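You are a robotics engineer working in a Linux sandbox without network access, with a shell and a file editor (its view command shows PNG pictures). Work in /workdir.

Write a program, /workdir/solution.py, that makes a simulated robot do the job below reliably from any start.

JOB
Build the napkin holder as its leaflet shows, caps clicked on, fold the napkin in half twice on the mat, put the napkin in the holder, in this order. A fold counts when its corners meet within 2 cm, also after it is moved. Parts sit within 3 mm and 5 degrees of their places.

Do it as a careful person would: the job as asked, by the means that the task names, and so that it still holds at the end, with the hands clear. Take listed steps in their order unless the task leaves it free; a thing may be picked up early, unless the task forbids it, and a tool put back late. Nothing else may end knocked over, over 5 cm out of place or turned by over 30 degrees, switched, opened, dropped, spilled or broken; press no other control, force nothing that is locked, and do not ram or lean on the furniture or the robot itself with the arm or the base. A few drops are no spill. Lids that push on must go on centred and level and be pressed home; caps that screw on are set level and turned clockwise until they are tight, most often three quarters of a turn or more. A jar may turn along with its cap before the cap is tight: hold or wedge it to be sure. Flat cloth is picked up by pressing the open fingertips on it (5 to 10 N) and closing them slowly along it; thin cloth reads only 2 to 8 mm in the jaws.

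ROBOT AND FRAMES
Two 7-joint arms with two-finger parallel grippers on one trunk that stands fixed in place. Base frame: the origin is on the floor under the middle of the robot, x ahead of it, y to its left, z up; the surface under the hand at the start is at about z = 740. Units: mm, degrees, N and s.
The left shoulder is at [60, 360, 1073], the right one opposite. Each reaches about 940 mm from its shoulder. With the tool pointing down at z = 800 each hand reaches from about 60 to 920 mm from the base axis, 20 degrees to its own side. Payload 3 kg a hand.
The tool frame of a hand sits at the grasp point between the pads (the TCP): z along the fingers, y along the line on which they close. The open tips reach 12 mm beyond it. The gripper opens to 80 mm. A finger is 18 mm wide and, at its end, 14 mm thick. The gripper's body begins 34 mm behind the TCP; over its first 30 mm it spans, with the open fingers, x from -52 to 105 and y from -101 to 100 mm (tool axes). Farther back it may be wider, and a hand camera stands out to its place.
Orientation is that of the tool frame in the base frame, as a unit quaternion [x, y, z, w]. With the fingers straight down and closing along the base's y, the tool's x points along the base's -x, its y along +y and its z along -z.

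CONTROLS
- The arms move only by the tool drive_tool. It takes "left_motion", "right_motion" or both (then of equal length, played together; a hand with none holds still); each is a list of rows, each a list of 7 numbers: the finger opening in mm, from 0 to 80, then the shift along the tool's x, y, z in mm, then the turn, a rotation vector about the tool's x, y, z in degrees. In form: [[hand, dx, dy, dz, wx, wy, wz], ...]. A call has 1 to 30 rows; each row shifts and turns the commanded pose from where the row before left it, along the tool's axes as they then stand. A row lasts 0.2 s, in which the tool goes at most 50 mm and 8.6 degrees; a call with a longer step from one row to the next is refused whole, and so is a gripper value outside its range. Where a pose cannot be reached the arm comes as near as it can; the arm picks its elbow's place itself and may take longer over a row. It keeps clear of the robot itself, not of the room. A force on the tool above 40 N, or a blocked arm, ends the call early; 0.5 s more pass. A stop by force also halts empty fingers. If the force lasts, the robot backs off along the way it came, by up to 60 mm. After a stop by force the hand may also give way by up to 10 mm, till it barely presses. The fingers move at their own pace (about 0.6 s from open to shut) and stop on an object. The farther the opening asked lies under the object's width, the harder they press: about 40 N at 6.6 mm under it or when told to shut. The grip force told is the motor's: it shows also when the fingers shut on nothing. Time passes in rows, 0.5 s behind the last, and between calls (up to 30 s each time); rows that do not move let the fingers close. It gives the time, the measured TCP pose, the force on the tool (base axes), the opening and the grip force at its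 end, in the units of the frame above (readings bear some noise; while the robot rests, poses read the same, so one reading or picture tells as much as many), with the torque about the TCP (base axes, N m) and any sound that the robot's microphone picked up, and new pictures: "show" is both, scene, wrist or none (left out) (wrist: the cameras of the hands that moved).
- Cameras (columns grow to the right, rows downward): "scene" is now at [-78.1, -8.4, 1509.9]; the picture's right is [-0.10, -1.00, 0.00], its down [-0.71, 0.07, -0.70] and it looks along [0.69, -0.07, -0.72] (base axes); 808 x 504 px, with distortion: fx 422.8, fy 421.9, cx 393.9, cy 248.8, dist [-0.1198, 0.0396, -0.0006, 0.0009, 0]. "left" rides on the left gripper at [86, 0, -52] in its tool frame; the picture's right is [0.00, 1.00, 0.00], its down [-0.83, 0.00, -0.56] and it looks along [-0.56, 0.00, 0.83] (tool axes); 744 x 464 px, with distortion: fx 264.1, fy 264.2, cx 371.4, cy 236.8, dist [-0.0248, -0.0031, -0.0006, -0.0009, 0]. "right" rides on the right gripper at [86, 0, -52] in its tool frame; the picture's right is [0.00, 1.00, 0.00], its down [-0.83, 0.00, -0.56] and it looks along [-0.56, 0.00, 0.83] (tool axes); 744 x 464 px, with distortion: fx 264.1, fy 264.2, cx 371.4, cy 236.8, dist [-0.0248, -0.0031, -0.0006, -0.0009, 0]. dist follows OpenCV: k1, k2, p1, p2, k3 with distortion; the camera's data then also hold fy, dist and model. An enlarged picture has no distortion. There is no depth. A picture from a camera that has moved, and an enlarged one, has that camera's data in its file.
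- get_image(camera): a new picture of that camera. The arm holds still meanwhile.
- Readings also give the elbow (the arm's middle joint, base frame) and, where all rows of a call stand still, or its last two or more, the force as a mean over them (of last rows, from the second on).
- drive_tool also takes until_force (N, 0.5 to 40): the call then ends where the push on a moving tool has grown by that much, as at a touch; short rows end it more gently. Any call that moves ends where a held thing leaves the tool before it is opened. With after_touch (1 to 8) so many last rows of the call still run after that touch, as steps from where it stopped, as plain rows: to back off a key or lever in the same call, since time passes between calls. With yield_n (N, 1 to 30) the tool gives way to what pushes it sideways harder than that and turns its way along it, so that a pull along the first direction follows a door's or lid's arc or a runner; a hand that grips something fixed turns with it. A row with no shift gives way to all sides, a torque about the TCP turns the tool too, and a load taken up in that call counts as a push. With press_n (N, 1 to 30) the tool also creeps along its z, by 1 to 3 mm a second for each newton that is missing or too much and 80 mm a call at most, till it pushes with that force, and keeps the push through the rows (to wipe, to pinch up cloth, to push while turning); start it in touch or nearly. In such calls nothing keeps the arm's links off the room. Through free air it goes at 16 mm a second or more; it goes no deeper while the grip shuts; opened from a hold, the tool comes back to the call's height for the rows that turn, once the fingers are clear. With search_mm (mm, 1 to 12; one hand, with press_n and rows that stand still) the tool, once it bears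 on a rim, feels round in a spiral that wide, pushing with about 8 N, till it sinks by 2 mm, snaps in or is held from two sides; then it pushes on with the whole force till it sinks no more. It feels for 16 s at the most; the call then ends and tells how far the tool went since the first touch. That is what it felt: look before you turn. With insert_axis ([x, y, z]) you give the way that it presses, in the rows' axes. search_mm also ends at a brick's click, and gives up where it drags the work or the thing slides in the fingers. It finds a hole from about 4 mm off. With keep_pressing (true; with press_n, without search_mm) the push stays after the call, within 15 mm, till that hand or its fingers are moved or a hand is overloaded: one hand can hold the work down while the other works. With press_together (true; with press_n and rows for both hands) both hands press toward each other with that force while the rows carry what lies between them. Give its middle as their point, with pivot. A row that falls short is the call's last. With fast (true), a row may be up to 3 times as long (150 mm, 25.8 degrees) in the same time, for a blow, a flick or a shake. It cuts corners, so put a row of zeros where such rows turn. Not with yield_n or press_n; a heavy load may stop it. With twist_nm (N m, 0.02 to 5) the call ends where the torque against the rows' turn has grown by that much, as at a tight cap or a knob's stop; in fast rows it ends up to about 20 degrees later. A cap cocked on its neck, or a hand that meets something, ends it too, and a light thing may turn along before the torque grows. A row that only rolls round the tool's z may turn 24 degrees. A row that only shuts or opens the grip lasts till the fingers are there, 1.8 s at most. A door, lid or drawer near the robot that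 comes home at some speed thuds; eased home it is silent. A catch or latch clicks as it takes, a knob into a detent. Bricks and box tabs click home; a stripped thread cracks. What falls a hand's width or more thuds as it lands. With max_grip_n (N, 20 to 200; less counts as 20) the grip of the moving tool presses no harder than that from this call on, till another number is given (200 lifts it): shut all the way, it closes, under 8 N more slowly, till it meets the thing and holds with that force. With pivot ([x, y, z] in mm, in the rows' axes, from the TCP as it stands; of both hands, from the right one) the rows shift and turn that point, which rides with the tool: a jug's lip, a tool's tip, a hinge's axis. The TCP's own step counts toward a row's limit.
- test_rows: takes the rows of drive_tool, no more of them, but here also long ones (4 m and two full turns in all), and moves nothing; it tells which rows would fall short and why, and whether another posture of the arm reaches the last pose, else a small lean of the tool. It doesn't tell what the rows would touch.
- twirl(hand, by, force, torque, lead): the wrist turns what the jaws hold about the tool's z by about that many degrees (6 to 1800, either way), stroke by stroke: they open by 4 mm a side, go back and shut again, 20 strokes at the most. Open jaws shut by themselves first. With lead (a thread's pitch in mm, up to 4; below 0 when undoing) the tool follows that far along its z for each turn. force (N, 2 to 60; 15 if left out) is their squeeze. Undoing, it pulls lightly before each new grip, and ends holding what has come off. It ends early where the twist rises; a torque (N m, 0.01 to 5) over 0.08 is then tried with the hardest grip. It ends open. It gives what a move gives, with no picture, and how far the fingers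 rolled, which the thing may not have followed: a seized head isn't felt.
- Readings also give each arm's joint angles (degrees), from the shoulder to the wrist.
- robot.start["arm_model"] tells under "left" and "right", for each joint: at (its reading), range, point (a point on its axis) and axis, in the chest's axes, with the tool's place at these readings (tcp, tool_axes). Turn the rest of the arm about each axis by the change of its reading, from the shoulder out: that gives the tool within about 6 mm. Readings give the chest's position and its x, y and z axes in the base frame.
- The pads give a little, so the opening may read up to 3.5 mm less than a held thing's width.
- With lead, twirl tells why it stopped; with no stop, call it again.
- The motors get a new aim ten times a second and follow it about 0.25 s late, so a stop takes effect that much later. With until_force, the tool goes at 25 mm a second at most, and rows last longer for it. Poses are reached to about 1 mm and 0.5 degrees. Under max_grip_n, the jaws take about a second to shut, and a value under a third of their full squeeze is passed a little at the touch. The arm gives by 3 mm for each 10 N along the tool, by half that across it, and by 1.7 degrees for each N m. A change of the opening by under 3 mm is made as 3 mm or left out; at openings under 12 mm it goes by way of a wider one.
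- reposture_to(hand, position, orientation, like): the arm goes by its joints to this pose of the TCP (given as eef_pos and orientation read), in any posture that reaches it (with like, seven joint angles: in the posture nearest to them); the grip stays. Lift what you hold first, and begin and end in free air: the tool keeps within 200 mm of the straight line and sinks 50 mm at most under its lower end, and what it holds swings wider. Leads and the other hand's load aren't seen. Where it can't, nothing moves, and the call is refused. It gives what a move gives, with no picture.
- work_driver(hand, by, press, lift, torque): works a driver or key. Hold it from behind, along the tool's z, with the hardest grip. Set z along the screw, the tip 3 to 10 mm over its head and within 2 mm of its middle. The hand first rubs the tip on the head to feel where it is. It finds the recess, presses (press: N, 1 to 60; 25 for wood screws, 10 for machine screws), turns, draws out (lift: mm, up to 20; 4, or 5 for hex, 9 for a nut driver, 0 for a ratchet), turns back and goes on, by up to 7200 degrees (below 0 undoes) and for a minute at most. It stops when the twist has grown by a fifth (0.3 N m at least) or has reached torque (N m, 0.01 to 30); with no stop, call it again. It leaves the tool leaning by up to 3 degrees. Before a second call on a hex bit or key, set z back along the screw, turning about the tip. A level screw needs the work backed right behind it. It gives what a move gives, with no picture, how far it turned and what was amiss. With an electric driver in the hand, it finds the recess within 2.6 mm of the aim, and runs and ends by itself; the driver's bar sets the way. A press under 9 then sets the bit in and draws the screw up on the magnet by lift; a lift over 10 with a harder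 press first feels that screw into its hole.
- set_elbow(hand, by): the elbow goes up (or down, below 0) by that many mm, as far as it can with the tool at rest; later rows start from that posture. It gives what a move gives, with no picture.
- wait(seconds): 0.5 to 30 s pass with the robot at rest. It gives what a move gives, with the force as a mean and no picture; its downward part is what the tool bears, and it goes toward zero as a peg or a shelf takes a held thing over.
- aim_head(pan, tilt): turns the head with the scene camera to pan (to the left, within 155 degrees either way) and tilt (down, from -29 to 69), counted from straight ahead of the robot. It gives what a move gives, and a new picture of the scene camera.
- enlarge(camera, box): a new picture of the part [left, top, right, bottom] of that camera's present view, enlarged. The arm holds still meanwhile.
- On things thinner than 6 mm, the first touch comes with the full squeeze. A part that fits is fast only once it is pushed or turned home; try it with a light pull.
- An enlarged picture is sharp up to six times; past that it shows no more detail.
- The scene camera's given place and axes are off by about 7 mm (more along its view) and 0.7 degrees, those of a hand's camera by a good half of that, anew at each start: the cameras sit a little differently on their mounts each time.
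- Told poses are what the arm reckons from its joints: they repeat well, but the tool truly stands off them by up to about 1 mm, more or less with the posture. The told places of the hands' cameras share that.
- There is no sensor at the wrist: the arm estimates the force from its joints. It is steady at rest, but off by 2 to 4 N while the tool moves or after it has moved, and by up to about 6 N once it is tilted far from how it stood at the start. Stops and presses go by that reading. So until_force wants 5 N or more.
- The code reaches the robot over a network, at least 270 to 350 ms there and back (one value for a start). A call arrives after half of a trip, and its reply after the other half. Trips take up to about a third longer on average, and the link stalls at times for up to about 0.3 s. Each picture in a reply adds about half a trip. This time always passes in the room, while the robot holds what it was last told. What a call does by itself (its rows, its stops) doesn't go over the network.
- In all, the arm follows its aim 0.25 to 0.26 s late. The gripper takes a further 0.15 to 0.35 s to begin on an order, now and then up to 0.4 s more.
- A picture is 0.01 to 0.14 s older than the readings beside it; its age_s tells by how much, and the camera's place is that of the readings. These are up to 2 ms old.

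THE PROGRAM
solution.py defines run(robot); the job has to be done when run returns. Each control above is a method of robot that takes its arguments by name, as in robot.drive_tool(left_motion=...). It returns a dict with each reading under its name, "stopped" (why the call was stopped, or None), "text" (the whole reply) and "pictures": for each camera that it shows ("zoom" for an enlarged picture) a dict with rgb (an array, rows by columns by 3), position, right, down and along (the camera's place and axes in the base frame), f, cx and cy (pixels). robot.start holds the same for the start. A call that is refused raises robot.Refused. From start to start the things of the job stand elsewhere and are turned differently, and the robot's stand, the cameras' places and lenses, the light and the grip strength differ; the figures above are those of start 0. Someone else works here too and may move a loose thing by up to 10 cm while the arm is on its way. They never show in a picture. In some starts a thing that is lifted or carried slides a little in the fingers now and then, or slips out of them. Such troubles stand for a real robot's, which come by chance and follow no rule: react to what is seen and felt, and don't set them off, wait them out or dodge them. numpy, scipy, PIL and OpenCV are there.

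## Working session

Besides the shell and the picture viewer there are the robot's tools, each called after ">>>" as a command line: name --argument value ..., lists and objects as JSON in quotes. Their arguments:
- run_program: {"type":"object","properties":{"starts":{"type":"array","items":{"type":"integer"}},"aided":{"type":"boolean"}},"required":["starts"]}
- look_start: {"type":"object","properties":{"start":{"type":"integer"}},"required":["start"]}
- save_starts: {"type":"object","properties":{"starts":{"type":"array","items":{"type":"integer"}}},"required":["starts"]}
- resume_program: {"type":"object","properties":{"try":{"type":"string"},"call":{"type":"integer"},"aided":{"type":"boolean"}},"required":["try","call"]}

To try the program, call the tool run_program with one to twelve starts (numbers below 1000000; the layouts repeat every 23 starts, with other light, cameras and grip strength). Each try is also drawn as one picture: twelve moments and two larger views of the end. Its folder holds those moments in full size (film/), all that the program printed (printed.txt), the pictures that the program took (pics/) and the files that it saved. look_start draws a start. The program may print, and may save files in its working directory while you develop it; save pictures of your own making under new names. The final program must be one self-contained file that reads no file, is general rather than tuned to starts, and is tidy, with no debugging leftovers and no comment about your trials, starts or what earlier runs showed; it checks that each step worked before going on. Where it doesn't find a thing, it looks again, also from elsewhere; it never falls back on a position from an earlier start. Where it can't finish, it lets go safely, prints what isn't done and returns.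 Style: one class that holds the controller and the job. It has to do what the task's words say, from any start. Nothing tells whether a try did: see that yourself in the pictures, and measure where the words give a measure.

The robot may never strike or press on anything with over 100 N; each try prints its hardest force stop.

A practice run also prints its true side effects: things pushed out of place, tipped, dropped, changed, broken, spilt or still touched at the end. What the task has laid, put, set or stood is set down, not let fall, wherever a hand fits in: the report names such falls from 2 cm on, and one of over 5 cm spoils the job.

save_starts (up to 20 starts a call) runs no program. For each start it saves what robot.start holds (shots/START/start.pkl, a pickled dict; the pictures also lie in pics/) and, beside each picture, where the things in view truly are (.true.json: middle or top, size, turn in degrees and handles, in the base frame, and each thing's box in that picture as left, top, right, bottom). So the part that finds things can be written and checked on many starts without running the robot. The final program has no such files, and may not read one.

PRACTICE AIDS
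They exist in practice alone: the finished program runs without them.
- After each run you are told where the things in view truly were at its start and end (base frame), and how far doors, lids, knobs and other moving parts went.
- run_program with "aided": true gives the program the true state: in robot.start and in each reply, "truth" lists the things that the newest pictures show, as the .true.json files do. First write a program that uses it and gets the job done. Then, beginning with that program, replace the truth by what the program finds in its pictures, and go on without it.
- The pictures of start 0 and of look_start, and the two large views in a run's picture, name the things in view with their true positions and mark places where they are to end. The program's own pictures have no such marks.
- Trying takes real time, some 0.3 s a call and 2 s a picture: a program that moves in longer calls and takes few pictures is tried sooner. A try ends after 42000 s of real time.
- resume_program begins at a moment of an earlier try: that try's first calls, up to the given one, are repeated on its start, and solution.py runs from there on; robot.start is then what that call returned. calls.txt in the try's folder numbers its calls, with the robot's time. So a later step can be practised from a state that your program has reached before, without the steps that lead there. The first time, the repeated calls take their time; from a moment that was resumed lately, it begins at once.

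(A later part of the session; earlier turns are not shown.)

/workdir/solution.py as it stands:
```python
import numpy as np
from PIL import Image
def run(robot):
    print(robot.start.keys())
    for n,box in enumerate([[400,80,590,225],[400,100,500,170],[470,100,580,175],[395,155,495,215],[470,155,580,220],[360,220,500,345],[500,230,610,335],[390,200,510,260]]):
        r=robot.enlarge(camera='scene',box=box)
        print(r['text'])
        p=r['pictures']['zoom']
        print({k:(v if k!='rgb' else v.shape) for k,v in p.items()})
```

>>> run_program --starts '[3]' --aided true

```text
start 3: the program ran to its end; ended at 5 s after 8 calls; force stops 0; side effects: none; picture: runs/003_start3/film.png
truly, at the start (base frame, mm): holder middle [586.0, 24.0, 768.0], turned -92.0 degrees; snowflake panel middle [652.0, -188.0, 764.0], turned -30.0 degrees; lettered panel middle [634.0, -219.0, 764.0], turned -30.0 degrees; snowflake panel middle [616.0, -251.0, 764.0], turned -30.0 degrees; lettered panel middle [598.0, -282.0, 764.0], turned -30.0 degrees; snow cap middle [816.0, 124.0, 750.0], turned 83.0 degrees; snow cap middle [769.0, 57.0, 750.0], turned -125.0 degrees; snow cap middle [773.0, -55.0, 750.0], turned 3.0 degrees; snow cap middle [790.0, -114.0, 750.0], turned 80.0 degrees; napkin middle [710.0, 360.0, 741.0], its own corners [[525.0, 508.0, 741.0], [560.0, 177.0, 741.0], [894.0, 219.0, 741.0], [860.0, 536.0, 741.0]], 98% lying open; mat top [710.0, 360.0, 740.0], turned 90.0 degrees; holder top [586.0, 24.0, 748.0], turned 88.0 degrees; long snowflake arm middle [585.0, -570.0, 746.0], turned 3.0 degrees; long snowflake arm middle [585.0, -504.0, 746.0], turned -2.0 degrees; long snowflake arm middle [585.0, -438.0, 746.0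], turned 1.0 degrees; long snowflake arm middle [585.0, -372.0, 746.0], turned -3.0 degrees
truly, at the end (base frame, mm): holder middle [586.0, 24.0, 768.0], turned -92.0 degrees; snowflake panel middle [652.0, -188.0, 764.0], turned -30.0 degrees; lettered panel middle [634.0, -219.0, 764.0], turned -30.0 degrees; snowflake panel middle [616.0, -251.0, 764.0], turned -30.0 degrees; lettered panel middle [598.0, -282.0, 764.0], turned -30.0 degrees; snow cap middle [816.0, 124.0, 750.0], turned 83.0 degrees; snow cap middle [769.0, 57.0, 750.0], turned -125.0 degrees; snow cap middle [773.0, -55.0, 750.0], turned 3.0 degrees; snow cap middle [790.0, -114.0, 750.0], turned 80.0 degrees; napkin middle [710.0, 360.0, 741.0], its own corners [[525.0, 508.0, 741.0], [560.0, 177.0, 741.0], [894.0, 219.0, 741.0], [860.0, 536.0, 741.0]], 98% lying open; mat top [710.0, 360.0, 740.0], turned 90.0 degrees; holder top [586.0, 24.0, 748.0], turned 88.0 degrees; long snowflake arm middle [585.0, -570.0, 746.0], turned 3.0 degrees; long snowflake arm middle [585.0, -504.0, 746.0], turned -2.0 degrees; long snowflake arm middle [585.0, -438.0, 746.0], turned 1.0 degrees; long snowflake arm middle [585.0, -372.0, 746.0], turned -3.0 degrees
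t position', 'chest axes', 'head pan, tilt', 'truth', 'pictures', 'arm_model'])
3.35 times; it has an f, cx and cy of its own
{'position': array([ -78.8,   13.6, 1509.8]), 'right': array([ 0.1573, -0.9875,  0.    ]), 'down': array([-0.7096, -0.113 , -0.6955]), 'along': array([ 0.6869,  0.1094, -0.7185]), 'f': 1564.1, 'cx': 53.5, 'cy': 586.6, 'age_s': 0.052, 'rgb': (507, 808, 3)}
6.99 times; it has an f, cx and cy of its own
{'position': array([ -78.8,   13.6, 1509.8]), 'right': array([ 0.1573, -0.9875,  0.    ]), 'down': array([-0.7096, -0.113 , -0.6955]), 'along': array([ 0.6869,  0.1094, -0.7185]), 'f': 3260.9, 'cx': 5.1, 'cy': 1060.6, 'age_s': 0.035, 'rgb': (507, 808, 3)}
6.41 times; it has an f, cx and cy of its own
{'position': array([ -78.8,   13.6, 1509.8]), 'right': array([ 0.1573, -0.9875,  0.    ]), 'down': array([-0.7096, -0.113 , -0.6955]), 'along': array([ 0.6869,  0.1094, -0.7185]), 'f': 2988.6, 'cx': -454.8, 'cy': 983.0, 'age_s': 0.031, 'rgb': (507, 808, 3)}
8.00 times; it has an f, cx and cy of its own
{'position': array([ -78.8,   13.6, 1509.8]), 'right': array([ 0.1573, -0.9875,  0.    ]), 'down': array([-0.7096, -0.113 , -0.6955]), 'along': array([ 0.6869,  0.1094, -0.7185]), 'f': 3733.0, 'cx': -8.8, 'cy': 768.7, 'age_s': 0.037, 'rgb': (507, 808, 3)}
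7.09 times; it has an f, cx and cy of its own
{'position': array([ -78.8,   13.6, 1509.8]), 'right': array([ 0.1573, -0.9875,  0.    ]), 'down': array([-0.7096, -0.113 , -0.6955]), 'along': array([ 0.6869,  0.1094, -0.7185]), 'f': 3309.0, 'cx': -541.7, 'cy': 696.6, 'age_s': 0.03, 'rgb': (507, 808, 3)}
4.00 times; it has an f, cx and cy of its own
{'position': array([ -78.8,   13.6, 1509.8]), 'right': array([ 0.1573, -0.9875,  0.    ]), 'down': array([-0.7096, -0.113 , -0.6955]), 'along': array([ 0.6869,  0.1094, -0.7185]), 'f': 1867.1, 'cx': 257.5, 'cy': 116.1, 'age_s': 0.05, 'rgb': (507, 808, 3)}
4.68 times; it has an f, cx and cy of its own
{'position': array([ -78.8,   13.6, 1509.8]), 'right': array([ 0.1573, -0.9875,  0.    ]), 'down': array([-0.7096, -0.113 , -0.6955]), 'along': array([ 0.6869,  0.1094, -0.7185]), 'f': 2184.0, 'cx': -366.3, 'cy': 90.2, 'age_s': 0.023, 'rgb': (507, 808, 3)}
6.68 times; it has an f, cx and cy of its own
{'position': array([ -78.8,   13.6, 1509.8]), 'right': array([ 0.1573, -0.9875,  0.    ]), 'down': array([-0.7096, -0.113 , -0.6955]), 'along': array([ 0.6869,  0.1094, -0.7185]), 'f': 3115.9, 'cx': 25.9, 'cy': 380.1, 'age_s': 0.049, 'rgb': (507, 808, 3)}
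```

```bash
cd /workdir; ls -R runs | head -60; cat runs/003_start3/calls.txt
```

```text
runs:
003_start3

runs/003_start3:
calls.txt
film
film.png
pics
printed.txt
solution.py

runs/003_start3/film:
00_0s.png
01_0s.png
02_0s.png
03_0s.png
04_0s.png
05_0s.png
06_5s.png
07_5s.png
08_5s.png
09_5s.png
10_5s.png
11_5s.png

runs/003_start3/pics:
000_left.json
000_left.png
000_right.json
000_right.png
000_scene.json
000_scene.png
001_zoom.json
001_zoom.png
002_zoom.json
002_zoom.png
003_zoom.json
003_zoom.png
004_zoom.json
004_zoom.png
005_zoom.json
005_zoom.png
006_zoom.json
006_zoom.png
007_zoom.json
007_zoom.png
008_zoom.json
008_zoom.png
1 0.2 s enlarge
2 0.8 s enlarge
3 1.4 s enlarge
4 1.9 s enlarge
5 2.5 s enlarge
6 3.1 s enlarge
7 3.6 s enlarge
8 4.2 s enlarge
```

```bash
cd /workdir; cat > tools/grid.py <<'E'
import sys, numpy as np
from PIL import Image, ImageDraw
# usage: grid.py out cols scale files...
out,cols,scale=sys.argv[1],int(sys.argv[2]),float(sys.argv[3])
fs=sys.argv[4:]
ims=[Image.open(f).convert('RGB') for f in fs]
w=int(max(i.width for i in ims)*scale); h=int(max(i.height for i in ims)*scale)
rows=(len(ims)+cols-1)//cols
S=Image.new('RGB',(w*cols,h*rows))
for k,(i,f) in enumerate(zip(ims,fs)):
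    i=i.resize((int(i.width*scale),int(i.height*scale)),Image.LANCZOS)
    d=ImageDraw.Draw(i); t='/'.join(f.split('/')[-3::2]) if f.count('/')>=2 else f
    d.rectangle([0,0,6*len(t)+4,12],fill=(0,0,0)); d.text((2,0),t,fill=(255,255,0))
    S.paste(i,((k%cols)*w,(k//cols)*h))
S.save(out)
E
python3 tools/grid.py v/a.png 2 1 runs/003_start3/pics/00[2-5]_zoom.png;python3 tools/grid.py v/b.png 2 1 runs/003_start3/pics/00[1678]_zoom.png
```

```text
(no output)
```

View /workdir/v/a.png

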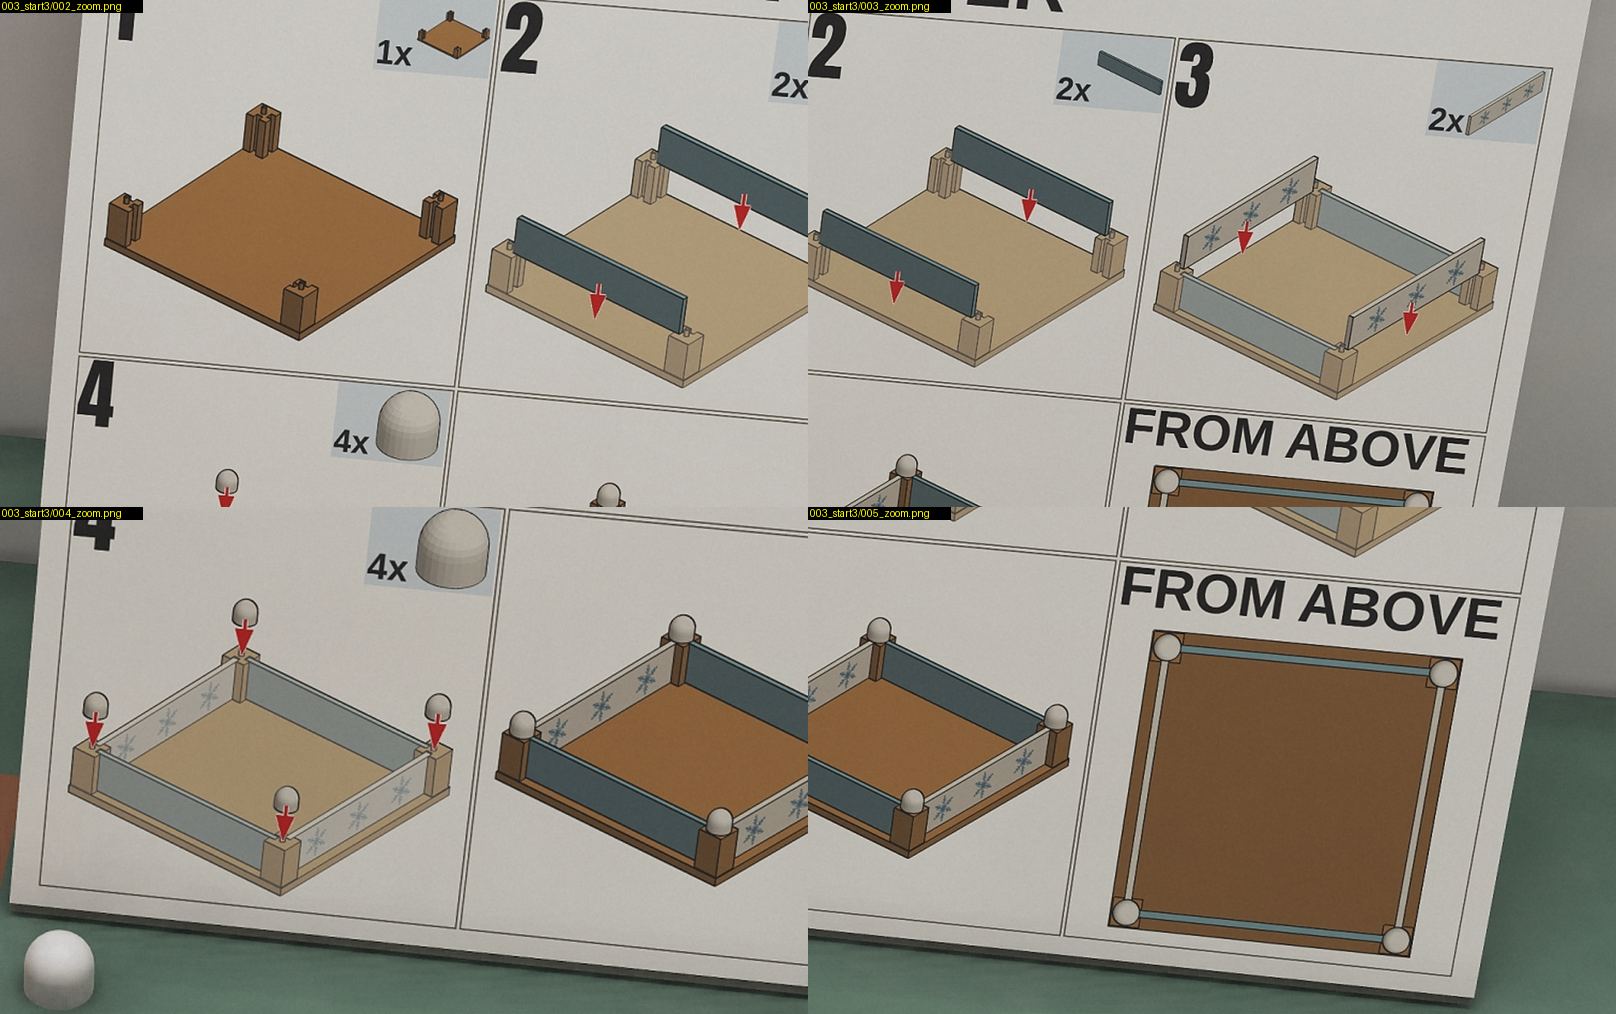

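View /workdir/v/b.png

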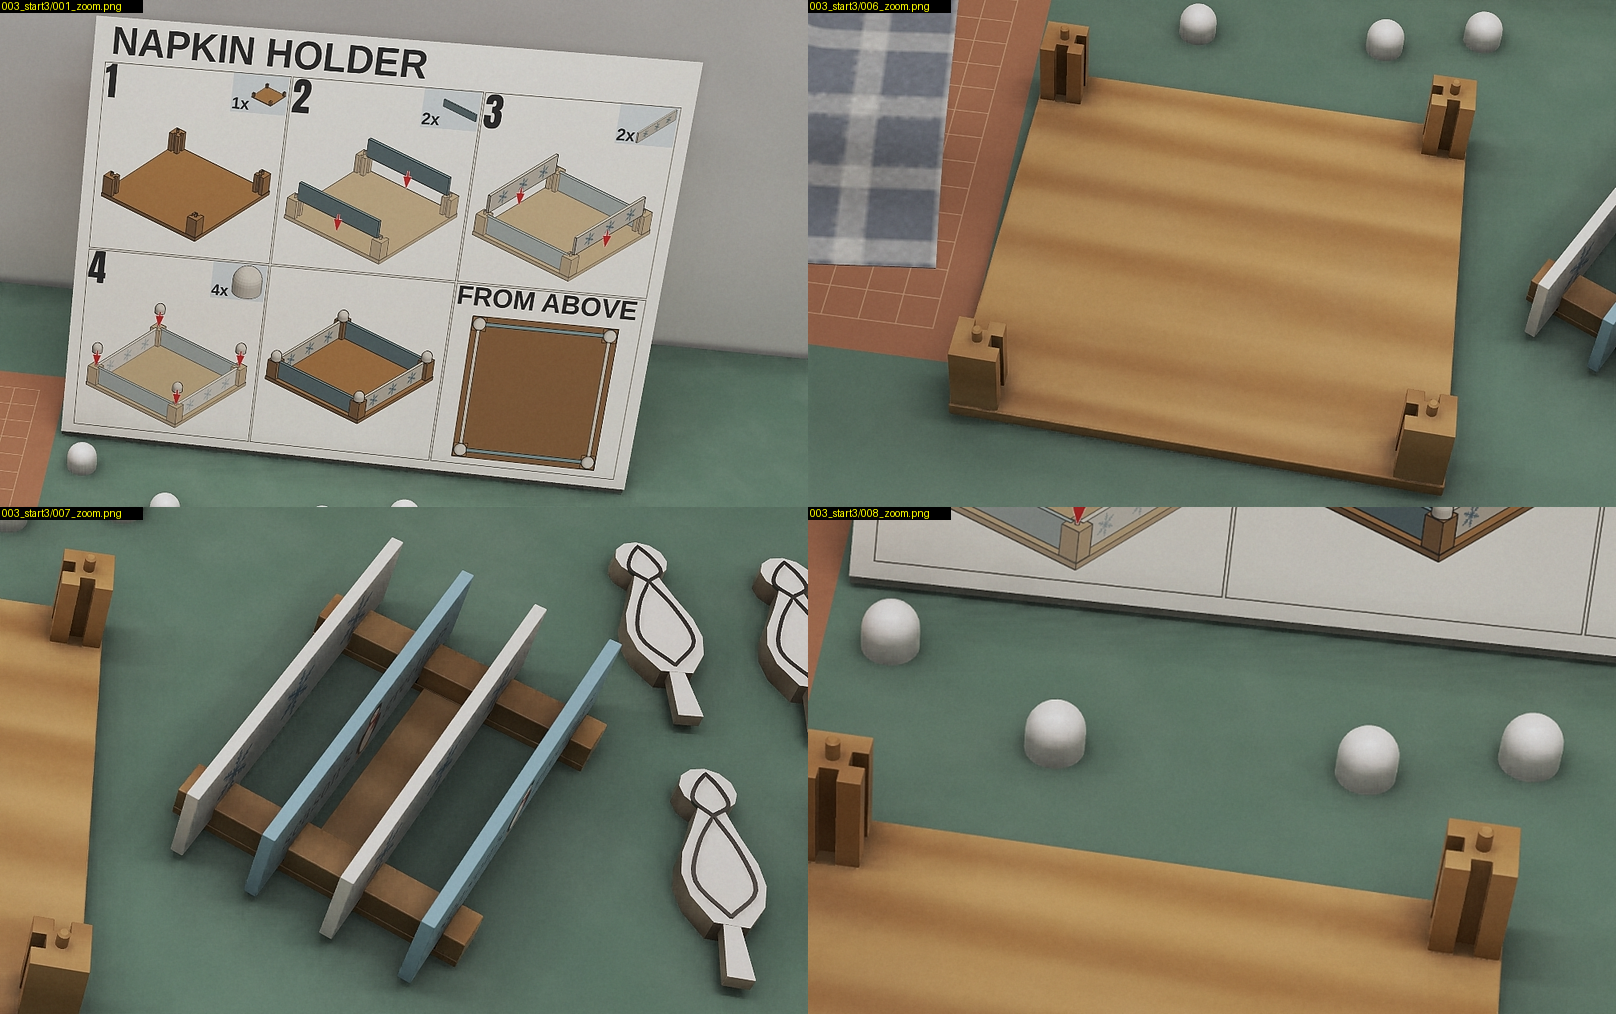

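View /workdir/runs/003_start3/film.png

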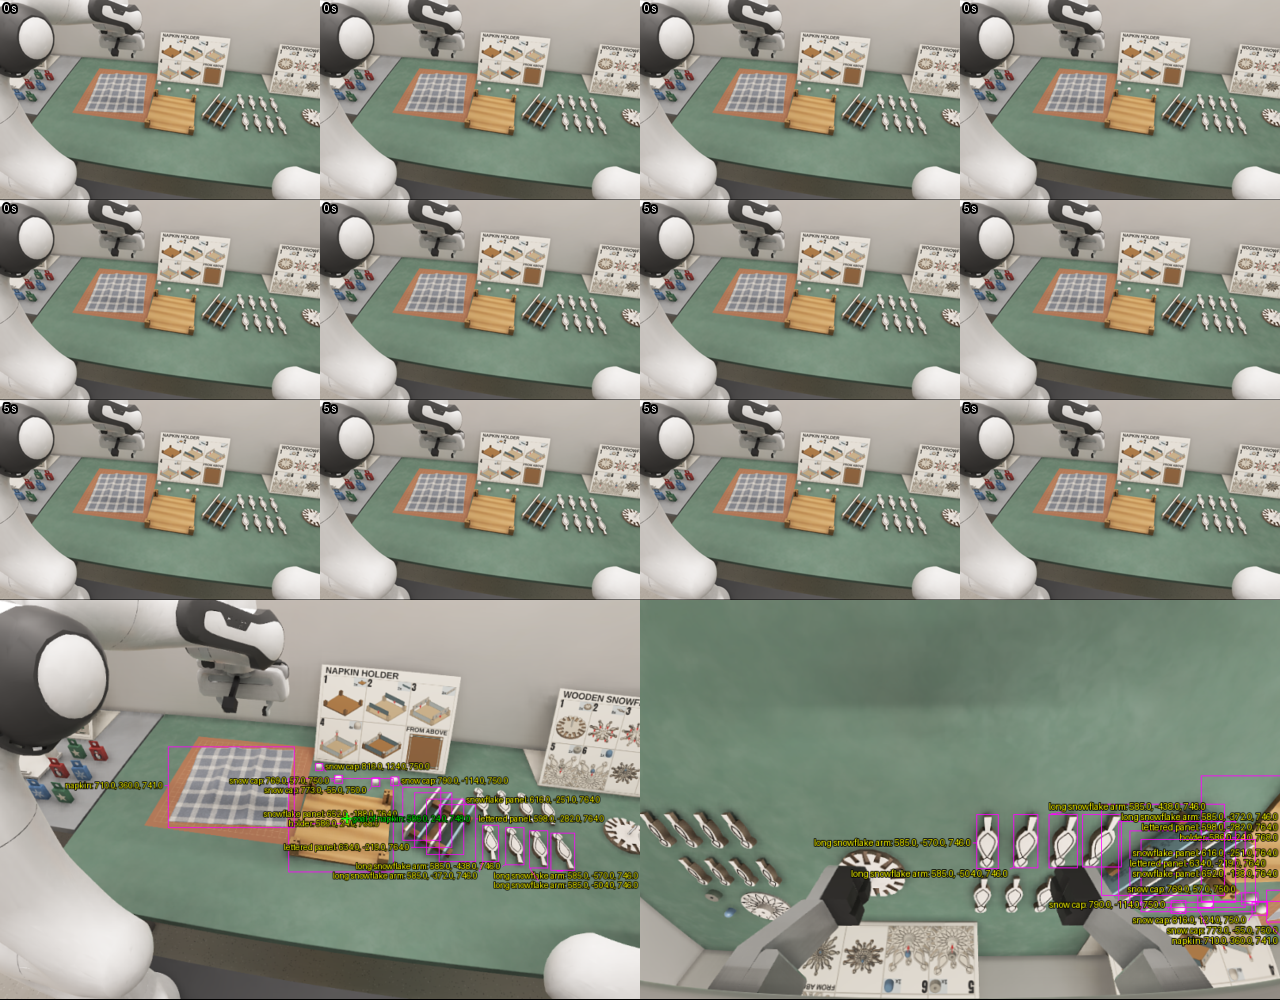

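```bash
cd /workdir; mkdir -p dev; cat > dev/lib.py <<'E'
import numpy as np, cv2, pickle, time
from scipy.spatial.transform import Rotation as Rot
np.set_printoptions(precision=1, suppress=True, linewidth=200)
DOWN = np.diag([-1., 1., -1.])
def Rz(a): return Rot.from_euler('z', a, degrees=True).as_matrix()
def rot(axis, a):
    axis = np.asarray(axis, float)
    return Rot.from_rotvec(axis / np.linalg.norm(axis) * np.radians(a)).as_matrix()
def tool(yaw=0, lean=0, toward=0):
    t = np.radians(toward)
    return rot([np.sin(t), -np.cos(t), 0], lean) @ Rz(yaw) @ DOWN
def V(*a): return np.array(a, float)
class Dev:
    def __init__(s, robot):
        s.r = robot; s.last = dict(robot.start); s.log = []
        s.grip = {h: min(80., s.last[h + '_width']) if s.last[h+'_finger_force']<5 else 0. for h in ('left', 'right')}
        s.truth = robot.start.get('truth'); s.t0 = time.time()
    def call(s, name, **k):
        r = getattr(s.r, name)(**k)
        s.last.update({a: b for a, b in r.items()})
        if r.get('truth'): s.truth = r['truth']
        s.log.append((name, k, {a: b for a, b in r.items() if a != 'pictures'}))
        return r
    def save(s): pickle.dump(s.log, open('log.pkl', 'wb'))
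    def pose(s, h): return np.array(s.last[h + '_eef_pos']), Rot.from_quat(s.last[h + '_orientation']).as_matrix()
    def things(s, name):
        t = s.truth['things'] if isinstance(s.truth, dict) else s.truth
        return [x for x in t if x['name'] == name]
    def rows(s, h, poses):
        p, R = s.pose(h); out = []
        for q, Q, g in poses:
            out.append([float(g)] + list(map(float, R.T @ (q - p))) + list(map(float, Rot.from_matrix(R.T @ Q).as_rotvec(degrees=True))))
            p, R = q, Q
        return out
    def interp(s, a, b, n):
        w = Rot.from_matrix(a[1].T @ b[1]).as_rotvec()
        return [(a[0] + (b[0] - a[0]) * k / n, a[1] @ Rot.from_rotvec(w * k / n).as_matrix(), b[2]) for k in range(1, n + 1)]
    def steps(s, a, b, step, turn):
        return max(1, int(np.ceil(max(np.linalg.norm(b[0] - a[0]) / step, np.degrees(Rot.from_matrix(a[1].T @ b[1]).magnitude()) / turn))))
    def go(s, h, p=None, R=None, g=None, step=40, turn=8, hold=0, **k):
        return s.path({h: [(p, R, g)]}, step, turn, hold, **k)
    def path(s, ways, step=40, turn=8, hold=0, **k):
        cur = {h: s.pose(h) + (s.grip[h],) for h in ways}; seq = {h: [] for h in ways}
        for i in range(len(next(iter(ways.values())))):
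            nxt = {h: tuple(c if w is None else w for c, w in zip(cur[h], ways[h][i])) for h in ways}
            n = max(s.steps(cur[h], nxt[h], step, turn) for h in ways)
            for h in ways: seq[h] += s.interp(cur[h], nxt[h], n)
            cur = nxt
        for h in ways: seq[h] += [cur[h]] * hold; s.grip[h] = cur[h][2]
        N = len(seq[h]); show = k.pop('show', None)
        for i in range(0, N, 30):
            kk = dict(k)
            if show and i + 30 >= N: kk['show'] = show
            r = s.call('drive_tool', **{h + '_motion': s.rows(h, seq[h][i:i + 30]) for h in ways}, **kk)
            if r['stopped']: break
        for h in ways:
            p, R = s.pose(h)
            print('#%d t=%.1f (%.0f) %s at' % (len(s.log), r['time'], time.time() - s.t0, h), p, 'err', p - cur[h][0], 'deg %.2f' % np.degrees(Rot.from_matrix(R.T @ cur[h][1]).magnitude()), 'F', r[h + '_contact_force'], 'w', r[h + '_width'], r[h + '_finger_force'], 'stop', r['stopped'], r.get('sound', ''))
        return r
    def project(s, pic, P):
        d = np.atleast_2d(P) - pic['position']
        x, y, z = d @ pic['right'], d @ pic['down'], d @ pic['along']
        return np.c_[pic['f'] * x / z + pic['cx'], pic['f'] * y / z + pic['cy']]
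    def zoom(s, cam, pic, P, half):
        u = s.project(pic, P)[0]; H, W = pic['rgb'].shape[:2]
        hw, hh = half, half * H / W
        cx, cy = np.clip(u[0], hw, W - hw), np.clip(u[1], hh, H - hh)
        return s.call('enlarge', camera=cam, box=[int(cx - hw), int(cy - hh), int(cx + hw), int(cy + hh)])['pictures']['zoom']
E
cat > mk.sh <<'E'
#!/bin/bash
cat "$@" > /workdir/solution.py
E
chmod +x mk.sh
cat > dev/e1.py <<'E'
def run(robot):
    d = Dev(robot)
    print(type(robot.start['truth']), robot.start['truth'])
    H = d.things('holder')[0]; c = V(*H['centre']); yaw = H['yaw'] + 90
    r = d.path({'left': [(V(400, 600, 1050), tool(0), 80)], 'right': [(V(c[0], c[1], 1000), tool(yaw), 80)]}, show='both')
    print(r['text'])
    for sx, sy in ((1, 1), (1, -1), (-1, -1), (-1, 1)):
        P = c + Rz(yaw) @ V(110 * sx, 110 * sy, 20)
        r = d.go('right', P + Rz(yaw) @ V(80, 0, 70) if sx<0 else P + Rz(yaw) @ V(30, 0, 70), tool(yaw), show='wrist')
        d.zoom('right', r['pictures']['right'], P, 80)
    r = d.go('right', c + Rz(yaw) @ V(0, 0, 110), tool(yaw), show='wrist')
    for sx, sy in ((1, 1), (1, -1)):
        d.zoom('right', r['pictures']['right'], c + Rz(yaw) @ V(110 * sx, 110 * sy, 20), 62)
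    pan = [t for t in robot.start['truth'] if 'panel' in t['name'] and 'rest' not in t['name']]
    pc = np.mean([t['centre'] for t in pan], axis=0); py = pan[0]['yaw']
    r = d.go('right', pc + V(0, 0, 110), tool(py), show='wrist')
    r = d.go('right', pc + Rz(py) @ V(0, -60, 90), tool(py + 90), show='wrist')
    d.zoom('right', r['pictures']['right'], pc, 200)
    r = d.go('right', pc + Rz(py) @ V(0, 0, 110), tool(py), 20)
    r = d.go('right', pc + Rz(py) @ V(0, 60, 90), tool(py - 80), show='wrist')
    d.zoom('right', r['pictures']['right'], pc, 200)
    print(r['text'])
    d.save()
E
./mk.sh dev/lib.py dev/e1.py
```

```text
(no output)
```

>>> run_program --starts '[0]' --aided true

```text
start 0: the program ran to its end; ended at 35 s after 18 calls; force stops 0; side effects: none; picture: runs/004_start0/film.png
truly, at the start (base frame, mm): holder middle [559.0, -224.0, 768.0], turned -90.0 degrees; snowflake panel middle [542.0, -397.0, 764.0], turned -5.0 degrees; lettered panel middle [539.0, -433.0, 764.0], turned -5.0 degrees; snowflake panel middle [536.0, -469.0, 764.0], turned -5.0 degrees; lettered panel middle [533.0, -505.0, 764.0], turned -5.0 degrees; snow cap middle [799.0, -342.0, 750.0], turned -120.0 degrees; snow cap middle [808.0, -161.0, 750.0], turned -72.0 degrees; snow cap middle [744.0, -293.0, 750.0], turned -70.0 degrees; snow cap middle [723.0, -125.0, 750.0], turned 54.0 degrees; napkin middle [725.0, 181.0, 741.0], its own corners [[540.0, 328.0, 741.0], [576.0, -4.0, 741.0], [910.0, 40.0, 741.0], [874.0, 356.0, 741.0]], 98% lying open; mat top [710.0, 110.0, 740.0], turned 90.0 degrees; holder top [559.0, -224.0, 748.0], turned 90.0 degrees; panel rest middle [538.0, -451.0, 748.0], turned -95.0 degrees
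truly, at the end (base frame, mm): holder middle [559.0, -224.0, 768.0], turned -90.0 degrees; snowflake panel middle [542.0, -397.0, 764.0], turned -5.0 degrees; lettered panel middle [539.0, -433.0, 764.0], turned -5.0 degrees; snowflake panel middle [536.0, -469.0, 764.0], turned -5.0 degrees; lettered panel middle [533.0, -505.0, 764.0], turned -5.0 degrees; snow cap middle [799.0, -342.0, 750.0], turned -120.0 degrees; snow cap middle [808.0, -161.0, 750.0], turned -72.0 degrees; snow cap middle [744.0, -293.0, 750.0], turned -70.0 degrees; snow cap middle [723.0, -125.0, 750.0], turned 54.0 degrees; napkin middle [725.0, 181.0, 741.0], its own corners [[540.0, 328.0, 741.0], [576.0, -4.0, 741.0], [910.0, 40.0, 741.0], [874.0, 356.0, 741.0]], 98% lying open; mat top [710.0, 110.0, 740.0], turned 90.0 degrees; holder top [559.0, -224.0, 748.0], turned 90.0 degrees; panel rest middle [538.0, -451.0, 748.0], turned -95.0 degrees; long snowflake arm middle [585.0, -622.0, 746.0], turned -3.0 degrees; long snowflake arm middle [585.0, -688.0, 746.0], turned 1.0 degrees; star ornament pack middle [550.0, 610.0, 778.0], turned -90.0 degrees
ngles: [-8.4, -23.6, -25.6, 144.2, -11.8, 57.8, -25.7]
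left_elbow: [-3.1, 386.9, 1392.0]
right_eef_pos: [557.8, -224.9, 999.0]
right_orientation: [0.0, 1.0, 0.0, 0.0]
right_contact_force: [-0.7, 1.6, 1.5]
right_moment: [-0.37, 0.06, -0.17]
right_width: 80.1
right_finger_force: 0.1
right_joint angles: [3.9, -0.3, 11.3, 130.3, 0.1, 50.0, 15.1]
right_elbow: [138.0, -339.1, 1389.0]
left joints allow a turn about the tool's z of: [220.0, -160.0]
right joints allow a turn about the tool's z of: [100.0, -220.0]
chest position: [0.1, 0.1, 1073.1]
chest axes: [[1.0, 0.0, 0.0], [0.0, 1.0, 0.0], [0.0, 0.0, 1.0]]
head pan, tilt: [-5.6, 45.9]
#2 t=6.8 (4) right at [ 699.1 -113.2  858.1] err [0.1 0.8 0.1] deg 0.16 F [-1.6, 0.0, 1.7] w 80.1 0.0 stop None 
#4 t=10.3 (7) right at [ 699.6 -333.1  857.1] err [ 0.6  0.9 -0.9] deg 0.00 F [-1.2, 1.2, 1.0] w 80.1 0.1 stop None 
#6 t=13.6 (9) right at [ 529.2 -334.6  858.5] err [ 0.2 -0.6  0.5] deg 0.00 F [-0.7, 0.9, 0.9] w 80.1 0.0 stop None 
#8 t=17.0 (11) right at [ 529.4 -114.5  858.2] err [ 0.4 -0.5  0.2] deg 0.00 F [0.6, 0.4, 1.5] w 80.1 0.0 stop None 
#10 t=19.9 (13) right at [ 558.8 -222.9  878. ] err [-0.2  1.1  0. ] deg 0.00 F [-1.0, 0.2, 2.1] w 80.1 0.0 stop None 
#13 t=23.2 (15) right at [ 537.5 -450.9  873.8] err [ 0.   0.1 -0.2] deg 0.54 F [-0.1, 0.5, 0.3] w 80.1 0.0 stop None 
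#14 t=26.8 (17) right at [ 531.8 -510.8  853.4] err [-0.5 -0.  -0.6] deg 0.24 F [-1.4, 0.6, 1.9] w 80.1 0.0 stop None 
#16 t=31.4 (20) right at [ 537.8 -451.9  873.9] err [ 0.3 -0.9 -0.1] deg 0.30 F [-1.2, 2.7, 0.7] w 19.6 0.0 stop None 
#17 t=34.3 (22) right at [ 542.1 -390.7  853.9] err [-0.6  0.5 -0.1] deg 0.27 F [-1.1, -0.3, 2.2] w 19.6 0.1 stop None 
time: 34.3
left_eef_pos: [400.3, 600.1, 1049.6]
left_orientation: [-0.001, 1.0, 0.0, 0.0]
left_contact_force: [0.9, 0.7, 1.4]
left_moment: [0.02, 0.13, 0.09]
left_width: 80.1
left_finger_force: 0.0
left_joint angles: [-8.4, -23.7, -25.6, 144.2, -11.8, 57.9, -25.7]
left_elbow: [-3.1, 386.9, 1392.0]
right_eef_pos: [542.1, -390.7, 853.9]
right_orientation: [0.677, 0.736, -0.001, -0.001]
right_contact_force: [-1.1, -0.3, 2.2]
right_moment: [-0.28, -0.11, 0.01]
right_width: 19.6
right_finger_force: 0.1
right_joint angles: [0.2, 12.0, -3.7, 140.8, 1.7, 27.3, 80.4]
right_elbow: [206.1, -365.1, 1365.0]
right joints allow a turn about the tool's z of: [40.0, -330.0]
chest position: [-0.0, 0.1, 1073.1]
chest axes: [[1.0, 0.0, 0.0001], [0.0, 1.0, 0.0], [-0.0001, 0.0, 1.0]]
head pan, tilt: [-5.6, 45.9]
```

```bash
cd /workdir; ls runs/004_start0 runs/004_start0/pics; head -c 2500 runs/004_start0/printed.txt; P=runs/004_start0/pics; python3 tools/grid.py v/a.png 2 1 $(ls $P/*.png | sed -n 7,14p); python3 tools/grid.py v/b.png 2 1 $(ls $P/*.png | sed -n 15,22p)
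```

```text
runs/004_start0:
calls.txt
film
film.png
log.pkl
pics
printed.txt
solution.py

runs/004_start0/pics:
000_left.json
000_left.png
000_right.json
000_right.png
000_scene.json
000_scene.png
001_left.json
001_left.png
001_right.json
001_right.png
001_scene.json
001_scene.png
002_right.json
002_right.png
003_zoom.json
003_zoom.png
004_right.json
004_right.png
006_zoom.json
006_zoom.png
007_right.json
007_right.png
008_zoom.json
008_zoom.png
009_right.json
009_right.png
011_zoom.json
011_zoom.png
012_right.json
012_right.png
013_zoom.json
013_zoom.png
014_zoom.json
014_zoom.png
015_right.json
015_right.png
017_right.json
017_right.png
018_zoom.json
018_zoom.png
021_right.json
021_right.png
022_zoom.json
022_zoom.png
<class 'list'> [{'name': 'holder', 'centre': [559.0, -224.0, 768.0], 'size': [246.0, 246.0, 56.0], 'yaw': -90.0, 'tilt': 0, 'foot_top_z': [740.0, 796.0]}, {'name': 'snowflake panel', 'centre': [542.0, -397.0, 764.0], 'size': [206.0, 6.0, 39.0], 'yaw': -5.0, 'tilt': 0, 'foot_top_z': [744.0, 783.0]}, {'name': 'lettered panel', 'centre': [539.0, -433.0, 764.0], 'size': [206.0, 6.0, 39.0], 'yaw': -5.0, 'tilt': 0, 'foot_top_z': [744.0, 783.0]}, {'name': 'snowflake panel', 'centre': [536.0, -469.0, 764.0], 'size': [206.0, 6.0, 39.0], 'yaw': -5.0, 'tilt': 0, 'foot_top_z': [744.0, 783.0]}, {'name': 'lettered panel', 'centre': [533.0, -505.0, 764.0], 'size': [206.0, 6.0, 39.0], 'yaw': -5.0, 'tilt': 0, 'foot_top_z': [744.0, 783.0]}, {'name': 'snow cap', 'centre': [799.0, -342.0, 750.0], 'size': [22.0, 22.0, 20.0], 'yaw': -120.0, 'tilt': 0, 'foot_top_z': [740.0, 760.0]}, {'name': 'snow cap', 'centre': [808.0, -161.0, 750.0], 'size': [22.0, 22.0, 20.0], 'yaw': -72.0, 'tilt': 0, 'foot_top_z': [740.0, 760.0]}, {'name': 'snow cap', 'centre': [744.0, -293.0, 750.0], 'size':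 [22.0, 22.0, 20.0], 'yaw': -70.0, 'tilt': 0, 'foot_top_z': [740.0, 760.0]}, {'name': 'snow cap', 'centre': [723.0, -125.0, 750.0], 'size': [22.0, 22.0, 20.0], 'yaw': 54.0, 'tilt': 0, 'foot_top_z': [740.0, 760.0]}, {'name': 'napkin', 'centre': [725.0, 181.0, 741.0], 'corners': [[540.0, 328.0, 741.0], [576.0, -4.0, 741.0], [910.0, 40.0, 741.0], [874.0, 356.0, 741.0]], 'top_z': 751.0, 'own_corners': [[540.0, 328.0, 741.0], [576.0, -4.0, 741.0], [910.0, 40.0, 741.0], [874.0, 356.0, 741.0]], 'lies_open': 0.98}, {'name': 'mat', 'top': [710.0, 110.0, 740.0], 'size': [410.0, 410.0], 'yaw': 90.0}, {'name': 'holder', 'top': [559.0, -224.0, 748.0], 'size': [206.0, 206.0], 'yaw': 90.0}, {'name': 'panel rest', 'centre': [538.0, -451.0, 748.0], 'size': [136.0, 160.0, 16.0], 'yaw': -95.0, 'tilt': 0, 'foot_top_z': [740.0, 756.0]}]
#1 t=4.1 (3) left at [ 400.5  600.5 1049.3] err [ 0.5  0.5 -0.7] deg 0.11 F [1.5, -0.6, 0.1] w 80.1 0.1 stop None 
#1 t=4.1 (3) right at [ 557.8 -224.9  999. ] err [-1.2 -0.9 -1. ] deg 0.00 F [-0.7, 1.6, 1.5] w 80.1 0.1 stop None 
time: 4.1
left_eef_pos: [400.5, 600.5, 1049.3]
left_orientation: [-0.001, 1.0, 0.0, 0.0]
left_contact_force: [1.5, -0.6, 0.1]
left_moment: [-0.14, 0.08, 0.07]
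left_width: 80.1
left_finger_force: 0.1
left_joint angles: [-8.4, -23.6, -25.6, 144.2, -11.8, 57.8, -25.7]
left_elbow: [-3.1, 386.9, 1392.0]
right_eef_pos: [557.8, -224.9, 999.0]
right_orientation: [0.0, 1.0,
```

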